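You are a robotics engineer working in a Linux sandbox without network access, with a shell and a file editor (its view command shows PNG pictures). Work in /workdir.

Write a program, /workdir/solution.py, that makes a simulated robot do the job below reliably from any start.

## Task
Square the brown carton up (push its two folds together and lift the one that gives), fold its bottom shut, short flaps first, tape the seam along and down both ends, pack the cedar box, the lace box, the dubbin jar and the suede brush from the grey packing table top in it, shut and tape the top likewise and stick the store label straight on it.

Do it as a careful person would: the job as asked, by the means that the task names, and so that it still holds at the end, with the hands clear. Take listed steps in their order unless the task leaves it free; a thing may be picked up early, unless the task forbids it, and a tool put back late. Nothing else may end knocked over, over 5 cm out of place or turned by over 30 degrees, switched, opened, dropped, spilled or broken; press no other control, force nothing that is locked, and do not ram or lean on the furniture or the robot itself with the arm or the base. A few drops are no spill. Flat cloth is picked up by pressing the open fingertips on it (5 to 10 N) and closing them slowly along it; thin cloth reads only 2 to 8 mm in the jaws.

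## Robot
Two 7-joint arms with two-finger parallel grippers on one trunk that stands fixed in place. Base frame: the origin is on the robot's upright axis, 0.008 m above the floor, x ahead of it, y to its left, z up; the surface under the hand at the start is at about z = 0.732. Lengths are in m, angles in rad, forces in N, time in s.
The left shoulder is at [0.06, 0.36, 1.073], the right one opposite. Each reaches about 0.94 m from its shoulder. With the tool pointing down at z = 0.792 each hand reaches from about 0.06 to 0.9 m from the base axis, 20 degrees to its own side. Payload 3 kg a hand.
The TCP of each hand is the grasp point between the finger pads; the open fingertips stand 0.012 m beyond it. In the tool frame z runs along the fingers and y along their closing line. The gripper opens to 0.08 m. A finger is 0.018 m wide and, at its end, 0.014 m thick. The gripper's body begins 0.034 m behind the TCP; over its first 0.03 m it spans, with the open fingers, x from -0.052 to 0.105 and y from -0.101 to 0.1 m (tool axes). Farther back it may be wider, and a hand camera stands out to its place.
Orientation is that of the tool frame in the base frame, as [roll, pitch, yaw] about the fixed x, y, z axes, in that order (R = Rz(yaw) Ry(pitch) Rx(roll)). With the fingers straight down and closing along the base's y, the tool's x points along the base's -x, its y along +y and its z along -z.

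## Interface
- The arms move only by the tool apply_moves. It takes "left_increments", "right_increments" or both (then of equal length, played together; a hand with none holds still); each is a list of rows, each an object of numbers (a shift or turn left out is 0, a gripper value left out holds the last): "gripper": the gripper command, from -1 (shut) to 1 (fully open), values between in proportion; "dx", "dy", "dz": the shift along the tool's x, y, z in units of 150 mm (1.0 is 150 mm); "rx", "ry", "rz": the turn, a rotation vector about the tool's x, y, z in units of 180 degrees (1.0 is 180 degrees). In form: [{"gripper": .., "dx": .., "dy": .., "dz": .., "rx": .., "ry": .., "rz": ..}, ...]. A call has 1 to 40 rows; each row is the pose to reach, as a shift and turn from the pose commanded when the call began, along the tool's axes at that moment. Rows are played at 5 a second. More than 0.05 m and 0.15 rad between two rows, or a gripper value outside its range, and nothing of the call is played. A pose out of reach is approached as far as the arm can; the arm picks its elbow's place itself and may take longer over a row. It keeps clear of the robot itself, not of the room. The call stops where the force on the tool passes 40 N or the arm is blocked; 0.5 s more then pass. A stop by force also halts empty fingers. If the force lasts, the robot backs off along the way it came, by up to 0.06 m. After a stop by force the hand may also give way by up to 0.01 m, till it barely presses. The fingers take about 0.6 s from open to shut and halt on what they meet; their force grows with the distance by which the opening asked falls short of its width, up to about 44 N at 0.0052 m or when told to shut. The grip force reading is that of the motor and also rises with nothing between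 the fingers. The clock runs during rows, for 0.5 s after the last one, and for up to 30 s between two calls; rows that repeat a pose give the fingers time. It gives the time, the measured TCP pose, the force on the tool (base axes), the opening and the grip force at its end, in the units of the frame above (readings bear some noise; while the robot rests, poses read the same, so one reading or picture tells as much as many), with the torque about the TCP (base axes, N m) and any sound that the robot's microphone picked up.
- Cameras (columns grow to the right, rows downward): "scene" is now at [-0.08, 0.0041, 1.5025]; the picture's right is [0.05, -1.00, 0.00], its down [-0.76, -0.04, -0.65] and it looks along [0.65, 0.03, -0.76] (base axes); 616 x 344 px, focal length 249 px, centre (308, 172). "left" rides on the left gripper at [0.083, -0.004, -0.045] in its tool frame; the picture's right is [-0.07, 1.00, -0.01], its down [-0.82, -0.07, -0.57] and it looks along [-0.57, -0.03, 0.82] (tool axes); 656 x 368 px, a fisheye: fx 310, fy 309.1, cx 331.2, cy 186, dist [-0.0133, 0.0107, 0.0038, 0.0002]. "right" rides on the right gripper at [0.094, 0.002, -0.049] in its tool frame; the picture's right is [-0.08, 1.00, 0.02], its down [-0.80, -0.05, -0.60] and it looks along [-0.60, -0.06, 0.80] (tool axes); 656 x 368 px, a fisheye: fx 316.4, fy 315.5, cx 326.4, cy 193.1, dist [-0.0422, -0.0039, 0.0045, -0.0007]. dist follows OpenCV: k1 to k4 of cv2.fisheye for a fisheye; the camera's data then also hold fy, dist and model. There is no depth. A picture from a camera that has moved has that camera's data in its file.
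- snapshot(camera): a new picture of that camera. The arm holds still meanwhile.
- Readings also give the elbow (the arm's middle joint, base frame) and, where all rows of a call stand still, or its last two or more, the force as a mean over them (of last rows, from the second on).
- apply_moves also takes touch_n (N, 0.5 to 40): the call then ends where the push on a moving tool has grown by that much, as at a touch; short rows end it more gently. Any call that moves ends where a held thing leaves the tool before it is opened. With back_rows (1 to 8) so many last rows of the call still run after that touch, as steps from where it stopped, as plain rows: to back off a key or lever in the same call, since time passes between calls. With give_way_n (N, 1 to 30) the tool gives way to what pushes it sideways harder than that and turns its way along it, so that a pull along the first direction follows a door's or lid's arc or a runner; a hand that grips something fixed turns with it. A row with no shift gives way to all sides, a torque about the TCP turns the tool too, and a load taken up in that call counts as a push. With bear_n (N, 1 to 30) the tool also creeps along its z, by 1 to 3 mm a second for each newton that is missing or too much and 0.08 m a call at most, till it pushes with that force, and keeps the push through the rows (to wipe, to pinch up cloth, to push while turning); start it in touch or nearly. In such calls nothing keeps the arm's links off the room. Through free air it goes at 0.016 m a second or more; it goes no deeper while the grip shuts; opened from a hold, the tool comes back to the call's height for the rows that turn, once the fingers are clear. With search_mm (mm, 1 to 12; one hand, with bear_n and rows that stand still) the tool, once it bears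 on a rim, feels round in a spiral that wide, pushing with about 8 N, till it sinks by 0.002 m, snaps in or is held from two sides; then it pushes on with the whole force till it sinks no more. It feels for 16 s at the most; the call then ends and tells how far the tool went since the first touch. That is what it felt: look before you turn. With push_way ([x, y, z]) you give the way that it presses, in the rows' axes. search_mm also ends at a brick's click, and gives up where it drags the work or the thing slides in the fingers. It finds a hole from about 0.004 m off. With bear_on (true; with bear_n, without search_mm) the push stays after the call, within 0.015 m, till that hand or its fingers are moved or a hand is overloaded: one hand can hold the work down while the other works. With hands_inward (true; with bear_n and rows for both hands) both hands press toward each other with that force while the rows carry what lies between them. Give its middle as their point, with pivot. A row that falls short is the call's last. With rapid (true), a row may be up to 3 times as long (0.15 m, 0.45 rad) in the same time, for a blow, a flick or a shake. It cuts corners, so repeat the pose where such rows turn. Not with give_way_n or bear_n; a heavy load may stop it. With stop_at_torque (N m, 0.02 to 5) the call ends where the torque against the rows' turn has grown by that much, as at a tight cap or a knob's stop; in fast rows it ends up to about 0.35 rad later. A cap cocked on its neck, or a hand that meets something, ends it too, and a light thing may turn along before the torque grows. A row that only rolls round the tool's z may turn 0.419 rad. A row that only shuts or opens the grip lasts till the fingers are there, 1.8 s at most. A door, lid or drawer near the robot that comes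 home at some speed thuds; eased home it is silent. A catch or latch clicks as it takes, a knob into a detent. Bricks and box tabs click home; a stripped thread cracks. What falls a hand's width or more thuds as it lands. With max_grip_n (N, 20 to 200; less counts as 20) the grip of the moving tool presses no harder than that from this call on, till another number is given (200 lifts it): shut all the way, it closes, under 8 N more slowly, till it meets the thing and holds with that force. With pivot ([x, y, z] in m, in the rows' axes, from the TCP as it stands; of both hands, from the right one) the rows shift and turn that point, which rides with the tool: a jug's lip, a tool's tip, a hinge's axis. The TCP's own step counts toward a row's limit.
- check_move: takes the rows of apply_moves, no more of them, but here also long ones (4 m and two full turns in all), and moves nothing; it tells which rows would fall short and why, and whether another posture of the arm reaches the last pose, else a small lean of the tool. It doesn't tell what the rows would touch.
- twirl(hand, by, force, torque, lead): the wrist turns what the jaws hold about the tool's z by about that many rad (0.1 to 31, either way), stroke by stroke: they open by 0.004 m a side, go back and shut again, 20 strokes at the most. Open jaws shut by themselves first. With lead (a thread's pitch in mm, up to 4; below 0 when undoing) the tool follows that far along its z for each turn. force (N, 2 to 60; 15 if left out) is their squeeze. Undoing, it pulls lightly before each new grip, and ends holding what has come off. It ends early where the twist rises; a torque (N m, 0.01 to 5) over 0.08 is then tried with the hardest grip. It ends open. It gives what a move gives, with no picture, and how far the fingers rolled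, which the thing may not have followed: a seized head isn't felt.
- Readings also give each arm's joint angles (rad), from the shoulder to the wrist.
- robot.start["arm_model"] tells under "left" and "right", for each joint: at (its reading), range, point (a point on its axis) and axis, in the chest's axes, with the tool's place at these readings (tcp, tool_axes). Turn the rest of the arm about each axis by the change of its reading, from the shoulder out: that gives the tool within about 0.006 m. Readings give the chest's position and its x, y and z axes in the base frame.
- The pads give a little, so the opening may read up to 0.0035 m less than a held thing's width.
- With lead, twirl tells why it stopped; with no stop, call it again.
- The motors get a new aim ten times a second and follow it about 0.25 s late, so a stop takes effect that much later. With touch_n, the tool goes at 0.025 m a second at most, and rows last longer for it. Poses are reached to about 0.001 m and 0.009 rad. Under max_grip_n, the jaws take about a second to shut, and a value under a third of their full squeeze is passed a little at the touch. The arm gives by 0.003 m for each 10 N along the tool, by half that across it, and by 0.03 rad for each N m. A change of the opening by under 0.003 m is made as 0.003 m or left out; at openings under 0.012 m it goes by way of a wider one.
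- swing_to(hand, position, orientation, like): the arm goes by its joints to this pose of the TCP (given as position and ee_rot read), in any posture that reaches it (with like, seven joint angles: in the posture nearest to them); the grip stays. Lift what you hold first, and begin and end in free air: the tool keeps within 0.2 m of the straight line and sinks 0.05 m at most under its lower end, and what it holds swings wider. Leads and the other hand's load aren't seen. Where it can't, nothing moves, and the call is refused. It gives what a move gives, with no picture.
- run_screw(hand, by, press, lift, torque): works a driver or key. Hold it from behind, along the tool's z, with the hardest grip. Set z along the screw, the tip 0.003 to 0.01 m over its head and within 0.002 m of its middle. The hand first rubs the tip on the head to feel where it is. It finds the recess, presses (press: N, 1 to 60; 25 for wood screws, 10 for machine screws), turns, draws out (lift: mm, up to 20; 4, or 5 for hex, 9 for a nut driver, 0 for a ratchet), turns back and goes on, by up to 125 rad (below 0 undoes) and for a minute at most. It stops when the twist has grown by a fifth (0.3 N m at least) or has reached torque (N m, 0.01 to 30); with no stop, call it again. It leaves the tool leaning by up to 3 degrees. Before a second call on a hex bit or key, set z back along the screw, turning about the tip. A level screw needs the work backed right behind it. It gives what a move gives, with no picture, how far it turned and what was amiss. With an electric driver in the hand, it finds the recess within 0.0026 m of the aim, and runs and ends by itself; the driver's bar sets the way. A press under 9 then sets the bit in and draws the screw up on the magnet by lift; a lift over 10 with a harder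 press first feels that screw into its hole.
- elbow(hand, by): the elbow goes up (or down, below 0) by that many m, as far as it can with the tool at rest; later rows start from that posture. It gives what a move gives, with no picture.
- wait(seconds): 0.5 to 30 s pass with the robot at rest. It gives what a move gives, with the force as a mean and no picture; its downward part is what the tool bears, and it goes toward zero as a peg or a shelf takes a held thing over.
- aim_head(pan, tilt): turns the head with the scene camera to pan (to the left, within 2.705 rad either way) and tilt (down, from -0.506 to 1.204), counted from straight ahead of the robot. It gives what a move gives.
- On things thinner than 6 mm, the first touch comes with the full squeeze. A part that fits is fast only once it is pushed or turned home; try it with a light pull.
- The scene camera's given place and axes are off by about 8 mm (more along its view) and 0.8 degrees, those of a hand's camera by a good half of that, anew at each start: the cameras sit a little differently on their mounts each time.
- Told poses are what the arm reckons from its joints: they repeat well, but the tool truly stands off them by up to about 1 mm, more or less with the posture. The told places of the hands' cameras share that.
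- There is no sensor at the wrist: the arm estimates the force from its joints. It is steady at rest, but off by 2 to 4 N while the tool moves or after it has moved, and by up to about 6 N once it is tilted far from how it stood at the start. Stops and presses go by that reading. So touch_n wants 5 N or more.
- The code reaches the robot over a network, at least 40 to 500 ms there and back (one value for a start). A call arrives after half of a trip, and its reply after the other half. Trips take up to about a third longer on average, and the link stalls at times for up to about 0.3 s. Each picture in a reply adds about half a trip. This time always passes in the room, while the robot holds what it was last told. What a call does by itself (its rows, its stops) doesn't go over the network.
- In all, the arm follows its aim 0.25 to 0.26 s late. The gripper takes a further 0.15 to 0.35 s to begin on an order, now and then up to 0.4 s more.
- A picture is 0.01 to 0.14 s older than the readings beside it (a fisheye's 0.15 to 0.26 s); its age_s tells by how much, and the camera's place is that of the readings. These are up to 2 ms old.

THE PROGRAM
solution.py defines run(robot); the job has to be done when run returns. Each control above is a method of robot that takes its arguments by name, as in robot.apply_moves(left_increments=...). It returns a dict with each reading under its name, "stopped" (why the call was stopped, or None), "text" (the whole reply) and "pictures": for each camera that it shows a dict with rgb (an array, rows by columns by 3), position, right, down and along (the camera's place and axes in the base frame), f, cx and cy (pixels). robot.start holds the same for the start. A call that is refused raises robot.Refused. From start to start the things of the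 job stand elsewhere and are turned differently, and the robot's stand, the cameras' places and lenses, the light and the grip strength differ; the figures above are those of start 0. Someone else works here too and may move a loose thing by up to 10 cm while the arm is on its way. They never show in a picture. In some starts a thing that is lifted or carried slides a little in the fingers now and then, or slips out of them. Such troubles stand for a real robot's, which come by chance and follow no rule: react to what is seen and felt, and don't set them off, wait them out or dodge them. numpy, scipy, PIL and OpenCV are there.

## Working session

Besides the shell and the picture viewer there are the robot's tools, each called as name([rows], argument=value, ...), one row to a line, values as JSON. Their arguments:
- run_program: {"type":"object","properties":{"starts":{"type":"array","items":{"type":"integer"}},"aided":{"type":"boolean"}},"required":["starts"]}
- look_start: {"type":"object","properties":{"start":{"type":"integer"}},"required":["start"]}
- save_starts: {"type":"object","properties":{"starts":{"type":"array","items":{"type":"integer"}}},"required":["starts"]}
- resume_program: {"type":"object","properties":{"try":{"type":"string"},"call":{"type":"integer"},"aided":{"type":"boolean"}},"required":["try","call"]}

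Start 0 reads:
time_s: 0.0
left_position: [0.484, 0.3422, 0.9731]
left_ee_rot: [-3.142, 0.0, -3.142]
left_ft_force: [0.0, 0.0, 0.0]
left_moment: [0.0, 0.0, 0.0]
left_gripper_width: 0.0801
left_grasp_force: 0.0
left_joint angles: [0.031, -0.223, 0.01, 2.599, 0.003, 0.766, 0.04]
left_elbow: [0.0709, 0.359, 1.3988]
right_position: [0.4824, -0.0522, 1.0409]
right_ee_rot: [-3.142, 0.002, -3.142]
right_ft_force: [0.0, 0.0, 0.0]
right_moment: [0.0, 0.0, 0.0]
right_gripper_width: 0.0801
right_grasp_force: 0.0
right_joint angles: [0.506, -0.042, 0.122, 2.201, 0.005, 0.983, 0.625]
right_elbow: [0.115, -0.3177, 1.3919]
chest position: [-0.0001, 0.0, 1.0733]
chest axes: [[1.0, 0.0, 0.0], [0.0, 1.0, 0.0], [0.0, 0.0, 1.0]]
head pan, tilt: [0.049, 0.867]
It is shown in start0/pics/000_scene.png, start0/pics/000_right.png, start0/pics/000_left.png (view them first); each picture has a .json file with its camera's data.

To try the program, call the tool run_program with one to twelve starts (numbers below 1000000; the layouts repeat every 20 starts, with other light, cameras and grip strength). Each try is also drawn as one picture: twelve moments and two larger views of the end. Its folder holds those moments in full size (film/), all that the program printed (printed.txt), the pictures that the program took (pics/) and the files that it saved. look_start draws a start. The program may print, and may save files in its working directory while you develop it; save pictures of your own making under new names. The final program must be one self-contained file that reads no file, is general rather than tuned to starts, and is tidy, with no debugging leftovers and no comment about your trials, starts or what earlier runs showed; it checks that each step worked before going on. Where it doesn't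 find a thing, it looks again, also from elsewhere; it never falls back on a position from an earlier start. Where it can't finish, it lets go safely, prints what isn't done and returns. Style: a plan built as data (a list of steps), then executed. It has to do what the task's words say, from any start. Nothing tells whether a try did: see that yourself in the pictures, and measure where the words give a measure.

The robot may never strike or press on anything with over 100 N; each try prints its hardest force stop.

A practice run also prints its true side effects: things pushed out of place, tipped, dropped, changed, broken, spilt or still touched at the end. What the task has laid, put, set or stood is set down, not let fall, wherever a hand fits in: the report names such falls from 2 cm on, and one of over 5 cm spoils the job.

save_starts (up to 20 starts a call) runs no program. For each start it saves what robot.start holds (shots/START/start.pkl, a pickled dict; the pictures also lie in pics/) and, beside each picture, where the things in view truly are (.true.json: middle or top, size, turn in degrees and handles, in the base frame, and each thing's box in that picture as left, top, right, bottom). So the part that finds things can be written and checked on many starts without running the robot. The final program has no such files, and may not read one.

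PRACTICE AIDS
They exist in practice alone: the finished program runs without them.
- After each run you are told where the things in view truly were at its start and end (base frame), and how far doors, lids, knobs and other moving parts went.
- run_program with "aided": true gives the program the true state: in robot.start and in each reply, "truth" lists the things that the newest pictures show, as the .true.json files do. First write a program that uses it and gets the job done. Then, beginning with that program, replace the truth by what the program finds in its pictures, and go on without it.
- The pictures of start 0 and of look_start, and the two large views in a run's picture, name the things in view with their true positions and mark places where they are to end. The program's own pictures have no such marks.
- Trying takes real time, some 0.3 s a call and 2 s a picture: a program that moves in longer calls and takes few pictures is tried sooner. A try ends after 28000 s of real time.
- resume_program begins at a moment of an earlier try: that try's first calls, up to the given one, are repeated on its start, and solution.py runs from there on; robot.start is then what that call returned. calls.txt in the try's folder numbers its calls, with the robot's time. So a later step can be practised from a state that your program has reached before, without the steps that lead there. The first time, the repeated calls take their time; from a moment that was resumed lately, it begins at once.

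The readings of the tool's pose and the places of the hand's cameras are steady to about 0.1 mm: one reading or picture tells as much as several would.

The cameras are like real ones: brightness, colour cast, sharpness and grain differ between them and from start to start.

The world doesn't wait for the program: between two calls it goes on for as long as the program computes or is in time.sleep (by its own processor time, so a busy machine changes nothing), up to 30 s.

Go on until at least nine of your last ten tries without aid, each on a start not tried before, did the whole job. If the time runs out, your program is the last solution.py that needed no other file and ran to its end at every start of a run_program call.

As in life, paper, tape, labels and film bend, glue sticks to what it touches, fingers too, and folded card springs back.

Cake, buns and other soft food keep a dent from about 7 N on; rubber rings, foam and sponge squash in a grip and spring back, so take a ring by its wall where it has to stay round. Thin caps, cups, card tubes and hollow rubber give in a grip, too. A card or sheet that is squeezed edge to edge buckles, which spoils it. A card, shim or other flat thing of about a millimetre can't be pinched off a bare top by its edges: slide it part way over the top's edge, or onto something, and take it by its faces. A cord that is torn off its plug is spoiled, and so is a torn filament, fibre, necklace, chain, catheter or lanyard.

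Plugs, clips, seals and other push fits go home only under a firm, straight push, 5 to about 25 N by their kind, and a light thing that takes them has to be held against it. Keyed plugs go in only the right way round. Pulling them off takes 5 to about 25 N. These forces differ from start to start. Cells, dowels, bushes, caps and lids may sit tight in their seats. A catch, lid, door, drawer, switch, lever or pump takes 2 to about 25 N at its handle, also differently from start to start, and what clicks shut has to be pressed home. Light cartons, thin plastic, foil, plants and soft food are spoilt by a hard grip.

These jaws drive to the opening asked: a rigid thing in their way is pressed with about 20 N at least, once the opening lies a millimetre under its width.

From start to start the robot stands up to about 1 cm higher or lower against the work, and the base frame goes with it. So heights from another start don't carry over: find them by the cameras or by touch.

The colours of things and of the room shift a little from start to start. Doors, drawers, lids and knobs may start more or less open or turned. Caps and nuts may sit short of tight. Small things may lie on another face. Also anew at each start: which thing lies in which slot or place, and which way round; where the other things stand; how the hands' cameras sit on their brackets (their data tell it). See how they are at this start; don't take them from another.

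```bash
cd /workdir; ls -laR . | head -50; cat start0/pics/*.json; nproc; free -g; python3 -c "import cv2, numpy, scipy; print(cv2.__version__, numpy.__version__, scipy.__version__)"
```

```text
.:
total 16
drwxr-xr-x  4 agent agent 4096 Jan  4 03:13 .
drwxr-xr-x 22 root  root  4096 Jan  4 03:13 ..
drwxr-xr-x  2 agent agent 4096 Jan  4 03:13 pics
drwxr-xr-x  3 agent agent 4096 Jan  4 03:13 start0

./pics:
total 8
drwxr-xr-x 2 agent agent 4096 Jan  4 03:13 .
drwxr-xr-x 4 agent agent 4096 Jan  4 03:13 ..

./start0:
total 12
drwxr-xr-x 3 agent agent 4096 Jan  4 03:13 .
drwxr-xr-x 4 agent agent 4096 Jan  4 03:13 ..
drwxr-xr-x 2 agent agent 4096 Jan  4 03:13 pics

./start0/pics:
total 1076
drwxr-xr-x 2 agent agent   4096 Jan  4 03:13 .
drwxr-xr-x 3 agent agent   4096 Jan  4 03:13 ..
-rw-r--r-- 1 agent agent    274 Jan  1  1970 000_left.json
-rw-r--r-- 1 agent agent 379817 Jan  1  1970 000_left.png
-rw-r--r-- 1 agent agent    279 Jan  1  1970 000_right.json
-rw-r--r-- 1 agent agent 377257 Jan  1  1970 000_right.png
-rw-r--r-- 1 agent agent    196 Jan  1  1970 000_scene.json
-rw-r--r-- 1 agent agent 315577 Jan  1  1970 000_scene.png
{"position": [0.4022, 0.3382, 1.0168], "right": [0.0697, 0.9975, 0.0145], "down": [0.8178, -0.0655, 0.5719], "along": [0.5714, -0.028, -0.8203], "f": 310.0, "cx": 331.2, "cy": 186.0, "fy": 309.1, "dist": [-0.0133, 0.0107, 0.0038, 0.0002], "model": "fisheye", "age_s": 0.249}{"position": [0.3883, -0.0506, 1.0893], "right": [0.0755, 0.9969, -0.0223], "down": [0.7963, -0.0469, 0.6032], "along": [0.6003, -0.0633, -0.7973], "f": 316.4, "cx": 326.4, "cy": 193.1, "fy": 315.5, "dist": [-0.0422, -0.0039, 0.0045, -0.0007], "model": "fisheye", "age_s": 0.189}{"position": [-0.08, 0.0041, 1.5025], "right": [0.0486, -0.9988, 0.0], "down": [-0.7622, -0.037, -0.6463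], "along": [0.6456, 0.0314, -0.7631], "f": 249.3, "cx": 308.0, "cy": 172.0, "age_s": 0.043}2
               total        used        free      shared  buff/cache   available
Mem:               3           0           3           0           0           3
Swap:              0           0           0
4.12.0 2.3.5 1.16.1
```

View /workdir/start0/pics/000_scene.png

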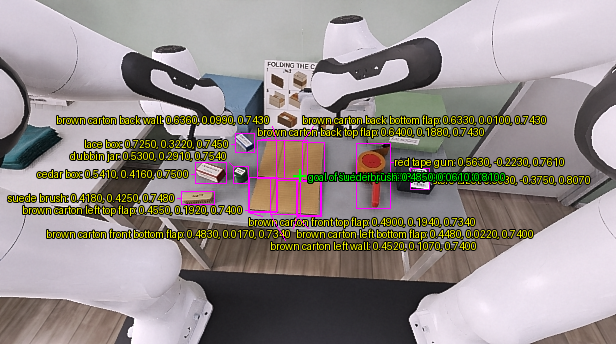

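View /workdir/start0/pics/000_right.png

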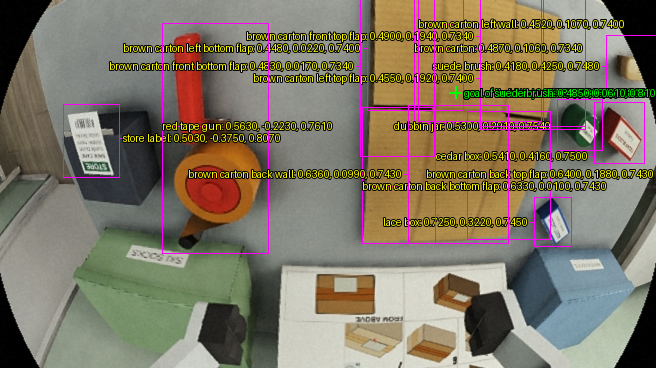

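View /workdir/start0/pics/000_left.png

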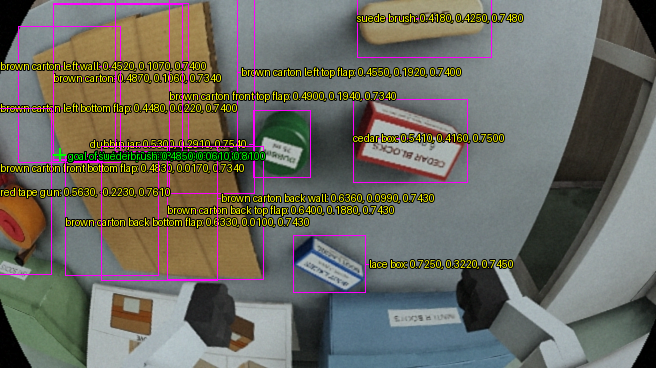

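save_starts(starts=[0,1,2,3,4,5,6,7,8,9,10,11,12,13,14,15,16,17,18,19])

```text
shots/0: start.pkl, pics/000_scene.true.json, pics/000_right.true.json, pics/000_left.true.json
shots/1: start.pkl, pics/000_scene.true.json, pics/000_right.true.json, pics/000_left.true.json
shots/2: start.pkl, pics/000_scene.true.json, pics/000_right.true.json, pics/000_left.true.json
shots/3: start.pkl, pics/000_scene.true.json, pics/000_right.true.json, pics/000_left.true.json
shots/4: start.pkl, pics/000_scene.true.json, pics/000_right.true.json, pics/000_left.true.json
shots/5: start.pkl, pics/000_scene.true.json, pics/000_right.true.json, pics/000_left.true.json
shots/6: start.pkl, pics/000_scene.true.json, pics/000_right.true.json, pics/000_left.true.json
shots/7: start.pkl, pics/000_scene.true.json, pics/000_right.true.json, pics/000_left.true.json
shots/8: start.pkl, pics/000_scene.true.json, pics/000_right.true.json, pics/000_left.true.json
shots/9: start.pkl, pics/000_scene.true.json, pics/000_right.true.json, pics/000_left.true.json
shots/10: start.pkl, pics/000_scene.true.json, pics/000_right.true.json, pics/000_left.true.json
shots/11: start.pkl, pics/000_scene.true.json, pics/000_right.true.json, pics/000_left.true.json
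shots/12: start.pkl, pics/000_scene.true.json, pics/000_right.true.json, pics/000_left.true.json
shots/13: start.pkl, pics/000_scene.true.json, pics/000_right.true.json, pics/000_left.true.json
shots/14: start.pkl, pics/000_scene.true.json, pics/000_right.true.json, pics/000_left.true.json
shots/15: start.pkl, pics/000_scene.true.json, pics/000_right.true.json, pics/000_left.true.json
shots/16: start.pkl, pics/000_scene.true.json, pics/000_right.true.json, pics/000_left.true.json
shots/17: start.pkl, pics/000_scene.true.json, pics/000_right.true.json, pics/000_left.true.json
shots/18: start.pkl, pics/000_scene.true.json, pics/000_right.true.json, pics/000_left.true.json
shots/19: start.pkl, pics/000_scene.true.json, pics/000_right.true.json, pics/000_left.true.json
```

```bash
cd /workdir; ls -R shots/0; python3 -c "
import json,pickle
for c in ['scene','right','left']:
    d=json.load(open(f'shots/0/pics/000_{c}.true.json'))
    print(c, type(d))
    if isinstance(d,dict):
        for k,v in d.items():
            if isinstance(v,list):
                print(k)
                for x in v: print('   ',x)
            else: print(k,v)
    else:
        for x in d: print('   ',x)
s=pickle.load(open('shots/0/start.pkl','rb'))
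for k,v in s.items():
    if k!='pictures': print(k,':',v)
print({k:{a:(b if a!='rgb' else b.shape) for a,b in v.items()} for k,v in s['pictures'].items()})
"
```

```text
shots/0:
pics
start.pkl

shots/0/pics:
000_left.json
000_left.png
000_left.true.json
000_right.json
000_right.png
000_right.true.json
000_scene.json
000_scene.png
000_scene.true.json
scene <class 'dict'>
time_s 0.0
things
    {'name': 'brown carton', 'centre': [0.487, 0.106, 0.734], 'size': [0.22, 0.101, 0.004], 'yaw': -2.0, 'tilt': 0, 'foot_top_z': [0.732, 0.735]}
    {'name': 'cedar box', 'centre': [0.541, 0.416, 0.75], 'size': [0.1, 0.05, 0.036], 'yaw': -110.0, 'tilt': 0, 'foot_top_z': [0.732, 0.768], 'box': [195, 162, 226, 183]}
    {'name': 'brown carton inside', 'top': [0.485, 0.061, 0.81], 'size': [0.208, 0.138], 'yaw': -2.0}
    {'name': 'lace box', 'centre': [0.725, 0.322, 0.745], 'size': [0.095, 0.04, 0.026], 'yaw': -136.0, 'tilt': 0, 'foot_top_z': [0.732, 0.758], 'box': [235, 133, 254, 152]}
    {'name': 'dubbin jar', 'centre': [0.53, 0.291, 0.754], 'size': [0.052, 0.052, 0.044], 'yaw': -115.0, 'tilt': 0, 'foot_top_z': [0.732, 0.776], 'box': [233, 166, 248, 183]}
    {'name': 'suede brush', 'centre': [0.418, 0.425, 0.748], 'size': [0.11, 0.036, 0.032], 'yaw': 98.0, 'tilt': 0, 'foot_top_z': [0.732, 0.764], 'box': [181, 191, 214, 204]}
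    {'name': 'store label', 'centre': [0.503, -0.375, 0.807], 'size': [0.06, 0.09, 0.0], 'yaw': -97.0, 'tilt': 0, 'foot_top_z': [0.806, 0.808], 'box': [410, 168, 429, 189]}
    {'name': 'brown carton left top flap', 'centre': [0.455, 0.192, 0.74], 'handles': [[0.456, 0.222, 0.74]], 'moves': 'turns', 'axis': [-1.0, 0.04, -0.03], 'pivot': [0.453, 0.154, 0.74], 'now': 0.0, 'shut_open': [90.0, 0.0], 'box': [249, 177, 277, 211]}
    {'name': 'brown carton front top flap', 'centre': [0.49, 0.194, 0.734], 'handles': [[0.492, 0.224, 0.734]], 'moves': 'turns', 'axis': [1.0, -0.04, 0.0], 'pivot': [0.489, 0.156, 0.734], 'now': 0.0, 'shut_open': [90.0, 0.0], 'box': [248, 177, 276, 212]}
    {'name': 'brown carton left bottom flap', 'centre': [0.448, 0.022, 0.74], 'handles': [[0.471, -0.009, 0.741]], 'moves': 'turns', 'axis': [1.0, -0.04, 0.03], 'pivot': [0.45, 0.06, 0.74], 'now': 0.0, 'shut_open': [90.0, 0.0], 'box': [296, 180, 320, 215]}
    {'name': 'brown carton front bottom flap', 'centre': [0.483, 0.017, 0.734], 'handles': [[0.446, -0.011, 0.734]], 'moves': 'turns', 'axis': [-1.0, 0.04, 0.0], 'pivot': [0.484, 0.055, 0.734], 'now': 0.0, 'shut_open': [90.0, 0.0], 'box': [297, 180, 321, 216]}
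    {'name': 'brown carton back top flap', 'centre': [0.64, 0.188, 0.743], 'handles': [[0.641, 0.218, 0.743]], 'moves': 'turns', 'axis': [-1.0, 0.04, 0.0], 'pivot': [0.639, 0.15, 0.743], 'now': 0.0, 'shut_open': [90.0, 0.0], 'box': [257, 140, 284, 178]}
    {'name': 'brown carton left wall', 'centre': [0.452, 0.107, 0.74], 'moves': 'turns', 'axis': [-0.04, -1.0, 0.0], 'pivot': [0.526, 0.104, 0.741], 'now': 2.0, 'shut_open': [90.0, 0.0], 'box': [270, 178, 300, 214]}
    {'name': 'brown carton back bottom flap', 'centre': [0.633, 0.01, 0.743], 'handles': [[0.667, -0.021, 0.743]], 'moves': 'turns', 'axis': [1.0, -0.04, 0.0], 'pivot': [0.634, 0.049, 0.743], 'now': 0.0, 'shut_open': [90.0, 0.0], 'box': [302, 142, 324, 181]}
    {'name': 'red tape gun', 'centre': [0.563, -0.223, 0.761], 'size': [0.307, 0.125, 0.058], 'yaw': -9.0, 'tilt': 0, 'foot_top_z': [0.732, 0.79], 'handles': [[0.467, -0.225, 0.761]], 'box': [356, 143, 390, 208]}
    {'name': 'brown carton back wall', 'centre': [0.636, 0.099, 0.743], 'moves': 'turns', 'axis': [-0.04, -1.0, 0.0], 'pivot': [0.746, 0.095, 0.741], 'now': 178.0, 'shut_open': [90.0, 0.0], 'box': [276, 140, 307, 180]}
right <class 'dict'>
time_s 0.0
things
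    {'name': 'brown carton', 'centre': [0.487, 0.106, 0.734], 'size': [0.22, 0.101, 0.004], 'yaw': -2.0, 'tilt': 0, 'foot_top_z': [0.732, 0.735], 'box': [414, -22, 543, 123]}
    {'name': 'cedar box', 'centre': [0.541, 0.416, 0.75], 'size': [0.1, 0.05, 0.036], 'yaw': -110.0, 'tilt': 0, 'foot_top_z': [0.732, 0.768], 'box': [594, 102, 644, 163]}
    {'name': 'brown carton inside', 'top': [0.485, 0.061, 0.81], 'size': [0.208, 0.138], 'yaw': -2.0}
    {'name': 'lace box', 'centre': [0.725, 0.322, 0.745], 'size': [0.095, 0.04, 0.026], 'yaw': -136.0, 'tilt': 0, 'foot_top_z': [0.732, 0.758], 'box': [534, 197, 571, 246]}
    {'name': 'dubbin jar', 'centre': [0.53, 0.291, 0.754], 'size': [0.052, 0.052, 0.044], 'yaw': -115.0, 'tilt': 0, 'foot_top_z': [0.732, 0.776], 'box': [557, 99, 602, 150]}
    {'name': 'suede brush', 'centre': [0.418, 0.425, 0.748], 'size': [0.11, 0.036, 0.032], 'yaw': 98.0, 'tilt': 0, 'foot_top_z': [0.732, 0.764], 'box': [606, 35, 656, 94]}
    {'name': 'store label', 'centre': [0.503, -0.375, 0.807], 'size': [0.06, 0.09, 0.0], 'yaw': -97.0, 'tilt': 0, 'foot_top_z': [0.806, 0.808], 'box': [63, 104, 119, 177]}
    {'name': 'brown carton left top flap', 'centre': [0.455, 0.192, 0.74], 'handles': [[0.456, 0.222, 0.74]], 'moves': 'turns', 'axis': [-1.0, 0.04, -0.03], 'pivot': [0.453, 0.154, 0.74], 'now': 0.0, 'shut_open': [90.0, 0.0], 'box': [480, -8, 585, 126]}
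    {'name': 'brown carton front top flap', 'centre': [0.49, 0.194, 0.734], 'handles': [[0.492, 0.224, 0.734]], 'moves': 'turns', 'axis': [1.0, -0.04, 0.0], 'pivot': [0.489, 0.156, 0.734], 'now': 0.0, 'shut_open': [90.0, 0.0], 'box': [480, -7, 585, 129]}
    {'name': 'brown carton left bottom flap', 'centre': [0.448, 0.022, 0.74], 'handles': [[0.471, -0.009, 0.741]], 'moves': 'turns', 'axis': [1.0, -0.04, 0.03], 'pivot': [0.45, 0.06, 0.74], 'now': 0.0, 'shut_open': [90.0, 0.0], 'box': [367, -21, 463, 110]}
    {'name': 'brown carton front bottom flap', 'centre': [0.483, 0.017, 0.734], 'handles': [[0.446, -0.011, 0.734]], 'moves': 'turns', 'axis': [-1.0, 0.04, 0.0], 'pivot': [0.484, 0.055, 0.734], 'now': 0.0, 'shut_open': [90.0, 0.0], 'box': [360, -20, 434, 156]}
    {'name': 'brown carton back top flap', 'centre': [0.64, 0.188, 0.743], 'handles': [[0.641, 0.218, 0.743]], 'moves': 'turns', 'axis': [-1.0, 0.04, 0.0], 'pivot': [0.639, 0.15, 0.743], 'now': 0.0, 'shut_open': [90.0, 0.0], 'box': [467, 111, 550, 239]}
    {'name': 'brown carton left wall', 'centre': [0.452, 0.107, 0.74], 'moves': 'turns', 'axis': [-0.04, -1.0, 0.0], 'pivot': [0.526, 0.104, 0.741], 'now': 2.0, 'shut_open': [90.0, 0.0], 'box': [418, -22, 541, 121]}
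    {'name': 'brown carton back bottom flap', 'centre': [0.633, 0.01, 0.743], 'handles': [[0.667, -0.021, 0.743]], 'moves': 'turns', 'axis': [1.0, -0.04, 0.0], 'pivot': [0.634, 0.049, 0.743], 'now': 0.0, 'shut_open': [90.0, 0.0], 'box': [362, 107, 435, 243]}
    {'name': 'red tape gun', 'centre': [0.563, -0.223, 0.761], 'size': [0.307, 0.125, 0.058], 'yaw': -9.0, 'tilt': 0, 'foot_top_z': [0.732, 0.79], 'handles': [[0.467, -0.225, 0.761]], 'box': [162, 23, 268, 253]}
    {'name': 'brown carton back wall', 'centre': [0.636, 0.099, 0.743], 'moves': 'turns', 'axis': [-0.04, -1.0, 0.0], 'pivot': [0.746, 0.095, 0.741], 'now': 178.0, 'shut_open': [90.0, 0.0], 'box': [408, 105, 508, 243]}
left <class 'dict'>
time_s 0.0
things
    {'name': 'brown carton', 'centre': [0.487, 0.106, 0.734], 'size': [0.22, 0.101, 0.004], 'yaw': -2.0, 'tilt': 0, 'foot_top_z': [0.732, 0.735], 'box': [53, 3, 188, 159]}
    {'name': 'cedar box', 'centre': [0.541, 0.416, 0.75], 'size': [0.1, 0.05, 0.036], 'yaw': -110.0, 'tilt': 0, 'foot_top_z': [0.732, 0.768], 'box': [353, 99, 467, 182]}
    {'name': 'brown carton inside', 'top': [0.485, 0.061, 0.81], 'size': [0.208, 0.138], 'yaw': -2.0}
    {'name': 'lace box', 'centre': [0.725, 0.322, 0.745], 'size': [0.095, 0.04, 0.026], 'yaw': -136.0, 'tilt': 0, 'foot_top_z': [0.732, 0.758], 'box': [293, 235, 365, 292]}
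    {'name': 'dubbin jar', 'centre': [0.53, 0.291, 0.754], 'size': [0.052, 0.052, 0.044], 'yaw': -115.0, 'tilt': 0, 'foot_top_z': [0.732, 0.776], 'box': [253, 110, 310, 177]}
    {'name': 'suede brush', 'centre': [0.418, 0.425, 0.748], 'size': [0.11, 0.036, 0.032], 'yaw': 98.0, 'tilt': 0, 'foot_top_z': [0.732, 0.764], 'box': [357, -17, 491, 57]}
    {'name': 'store label', 'centre': [0.503, -0.375, 0.807], 'size': [0.06, 0.09, 0.0], 'yaw': -97.0, 'tilt': 0, 'foot_top_z': [0.806, 0.808]}
    {'name': 'brown carton left top flap', 'centre': [0.455, 0.192, 0.74], 'handles': [[0.456, 0.222, 0.74]], 'moves': 'turns', 'axis': [-1.0, 0.04, -0.03], 'pivot': [0.453, 0.154, 0.74], 'now': 0.0, 'shut_open': [90.0, 0.0], 'box': [115, -3, 237, 151]}
    {'name': 'brown carton front top flap', 'centre': [0.49, 0.194, 0.734], 'handles': [[0.492, 0.224, 0.734]], 'moves': 'turns', 'axis': [1.0, -0.04, 0.0], 'pivot': [0.489, 0.156, 0.734], 'now': 0.0, 'shut_open': [90.0, 0.0], 'box': [169, -4, 254, 193]}
    {'name': 'brown carton left bottom flap', 'centre': [0.448, 0.022, 0.74], 'handles': [[0.471, -0.009, 0.741]], 'moves': 'turns', 'axis': [1.0, -0.04, 0.03], 'pivot': [0.45, 0.06, 0.74], 'now': 0.0, 'shut_open': [90.0, 0.0], 'box': [18, 26, 120, 162]}
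    {'name': 'brown carton front bottom flap', 'centre': [0.483, 0.017, 0.734], 'handles': [[0.446, -0.011, 0.734]], 'moves': 'turns', 'axis': [-1.0, 0.04, 0.0], 'pivot': [0.484, 0.055, 0.734], 'now': 0.0, 'shut_open': [90.0, 0.0], 'box': [68, 154, 102, 161]}
    {'name': 'brown carton back top flap', 'centre': [0.64, 0.188, 0.743], 'handles': [[0.641, 0.218, 0.743]], 'moves': 'turns', 'axis': [-1.0, 0.04, 0.0], 'pivot': [0.639, 0.15, 0.743], 'now': 0.0, 'shut_open': [90.0, 0.0], 'box': [167, 146, 263, 279]}
    {'name': 'brown carton left wall', 'centre': [0.452, 0.107, 0.74], 'moves': 'turns', 'axis': [-0.04, -1.0, 0.0], 'pivot': [0.526, 0.104, 0.741], 'now': 2.0, 'shut_open': [90.0, 0.0], 'box': [53, 4, 182, 160]}
    {'name': 'brown carton back bottom flap', 'centre': [0.633, 0.01, 0.743], 'handles': [[0.667, -0.021, 0.743]], 'moves': 'turns', 'axis': [1.0, -0.04, 0.0], 'pivot': [0.634, 0.049, 0.743], 'now': 0.0, 'shut_open': [90.0, 0.0], 'box': [65, 156, 158, 275]}
    {'name': 'red tape gun', 'centre': [0.563, -0.223, 0.761], 'size': [0.307, 0.125, 0.058], 'yaw': -9.0, 'tilt': 0, 'foot_top_z': [0.732, 0.79], 'handles': [[0.467, -0.225, 0.761]], 'box': [-20, 108, 51, 274]}
    {'name': 'brown carton back wall', 'centre': [0.636, 0.099, 0.743], 'moves': 'turns', 'axis': [-0.04, -1.0, 0.0], 'pivot': [0.746, 0.095, 0.741], 'now': 178.0, 'shut_open': [90.0, 0.0], 'box': [101, 146, 217, 280]}
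stopped : None
text : time_s: 0.0
left_position: [0.484, 0.3422, 0.9731]
left_ee_rot: [-3.142, 0.0, -3.142]
left_ft_force: [0.0, 0.0, 0.0]
left_moment: [0.0, 0.0, 0.0]
left_gripper_width: 0.0801
left_grasp_force: 0.0
left_joint angles: [0.031, -0.223, 0.01, 2.599, 0.003, 0.766, 0.04]
left_elbow: [0.0709, 0.359, 1.3988]
right_position: [0.4824, -0.0522, 1.0409]
right_ee_rot: [-3.142, 0.002, -3.142]
right_ft_force: [0.0, 0.0, 0.0]
right_moment: [0.0, 0.0, 0.0]
right_gripper_width: 0.0801
right_grasp_force: 0.0
right_joint angles: [0.506, -0.042, 0.122, 2.201, 0.005, 0.983, 0.625]
right_elbow: [0.115, -0.3177, 1.3919]
chest position: [-0.0001, 0.0, 1.0733]
chest axes: [[1.0, 0.0, 0.0], [0.0, 1.0, 0.0], [0.0, 0.0, 1.0]]
head pan, tilt: [0.049, 0.867]
time_s : 0.0
left_position : [0.484, 0.3422, 0.9731]
left_ee_rot : [-3.142, 0.0, -3.142]
left_ft_force : [0.0, 0.0, 0.0]
left_moment : [0.0, 0.0, 0.0]
left_gripper_width : 0.0801
left_grasp_force : 0.0
left_joint angles : [0.031, -0.223, 0.01, 2.599, 0.003, 0.766, 0.04]
left_elbow : [0.0709, 0.359, 1.3988]
right_position : [0.4824, -0.0522, 1.0409]
right_ee_rot : [-3.142, 0.002, -3.142]
right_ft_force : [0.0, 0.0, 0.0]
right_moment : [0.0, 0.0, 0.0]
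right_gripper_width : 0.0801
right_grasp_force : 0.0
right_joint angles : [0.506, -0.042, 0.122, 2.201, 0.005, 0.983, 0.625]
right_elbow : [0.115, -0.3177, 1.3919]
chest position : [-0.0001, 0.0, 1.0733]
chest axes : [[1.0, 0.0, 0.0], [0.0, 1.0, 0.0], [0.0, 0.0, 1.0]]
head pan, tilt : [0.049, 0.867]
arm_model : {'left': {'at': [0.03089, -0.22305, 0.01117, 2.59792, 0.00314, 0.7669, 0.03997], 'range': [[-2.86234, 2.86234], [-1.72788, 1.72788], [-2.86234, 2.86234], [0.10472, 3.03687], [-2.86234, 2.86234], [-0.57596, 3.12414], [-3.64774, 2.07694]], 'point': [[0.06, 0.36, 0.0], [0.06, 0.36, 0.0], [-0.0099, 0.3622, 0.3082], [0.0705, 0.3588, 0.3264], [0.3961, 0.3457, 0.1071], [0.3961, 0.3457, 0.1071], [0.484, 0.3423, 0.0001]], 'axis': [[0.0, 0.0, -1.0], [0.0309, 0.9995, 0.0], [0.2211, -0.0068, -0.9752], [0.0417, 0.9991, 0.0025], [-0.6933, 0.0271, 0.7202], [0.0394, 0.9992, 0.0003], [0.0002, -0.0003, 1.0]], 'slides': [False, False, False, False, False, False, False], 'tcp': [0.484, 0.3423, -0.0999], 'tool_axes': [[-1.0, -0.0005, 0.0002], [-0.0005, 1.0, 0.0003], [-0.0002, 0.0003, -1.0]]}, 'right': {'at': [0.5058, -0.04241, 0.1227, 2.20051, 0.00541, 0.98262, 0.62553], 'range': [[-2.86234, 2.86234], [-1.72788, 1.72788], [-2.86234, 2.86234], [0.10472, 3.03687], [-2.86234, 2.86234], [-0.57596, 3.12414], [-3.64774, 2.07694]], 'point': [[0.06, -0.36, 0.0], [0.06, -0.36, 0.0], [0.0483, -0.3665, 0.3157], [0.115, -0.318, 0.3192], [0.4109, -0.1038, 0.175], [0.4109, -0.1038, 0.175], [0.4824, -0.0523, 0.068]], 'axis': [[0.0, 0.0, 1.0], [-0.4846, 0.8748, 0.0], [-0.037, -0.0205, 0.9991], [-0.5879, 0.8089, -0.0052], [0.6749, 0.487, -0.5544], [-0.5855, 0.8107, -0.0007], [0.0009, -0.0002, -1.0]], 'slides': [False, False, False, False, False, False, False], 'tcp': [0.4824, -0.0523, -0.032], 'tool_axes':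 [[-1.0, 0.0, -0.0009], [0.0, 1.0, -0.0002], [0.0009, -0.0002, -1.0]]}}
{'scene': {'position': array([-0.08  ,  0.0041,  1.5025]), 'right': array([ 0.0486, -0.9988,  0.    ]), 'down': array([-0.7622, -0.037 , -0.6463]), 'along': array([ 0.6456,  0.0314, -0.7631]), 'f': 249.3, 'cx': 308.0, 'cy': 172.0, 'age_s': 0.043, 'rgb': (344, 616, 3)}, 'right': {'position': array([ 0.3883, -0.0506,  1.0893]), 'right': array([ 0.0755,  0.9969, -0.0223]), 'down': array([ 0.7963, -0.0469,  0.6032]), 'along': array([ 0.6003, -0.0633, -0.7973]), 'f': 316.4, 'cx': 326.4, 'cy': 193.1, 'fy': 315.5, 'dist': array([-0.0422, -0.0039,  0.0045, -0.0007]), 'model': 'fisheye', 'age_s': 0.189, 'rgb': (368, 656, 3)}, 'left': {'position': array([0.4022, 0.3382, 1.0168]), 'right': array([0.0697, 0.9975, 0.0145]), 'down': array([ 0.8178, -0.0655,  0.5719]), 'along': array([ 0.5714, -0.028 , -0.8203]), 'f': 310.0, 'cx': 331.2, 'cy': 186.0, 'fy': 309.1, 'dist': array([-0.0133,  0.0107,  0.0038,  0.0002]), 'model': 'fisheye', 'age_s': 0.249, 'rgb': (368, 656, 3)}}
```

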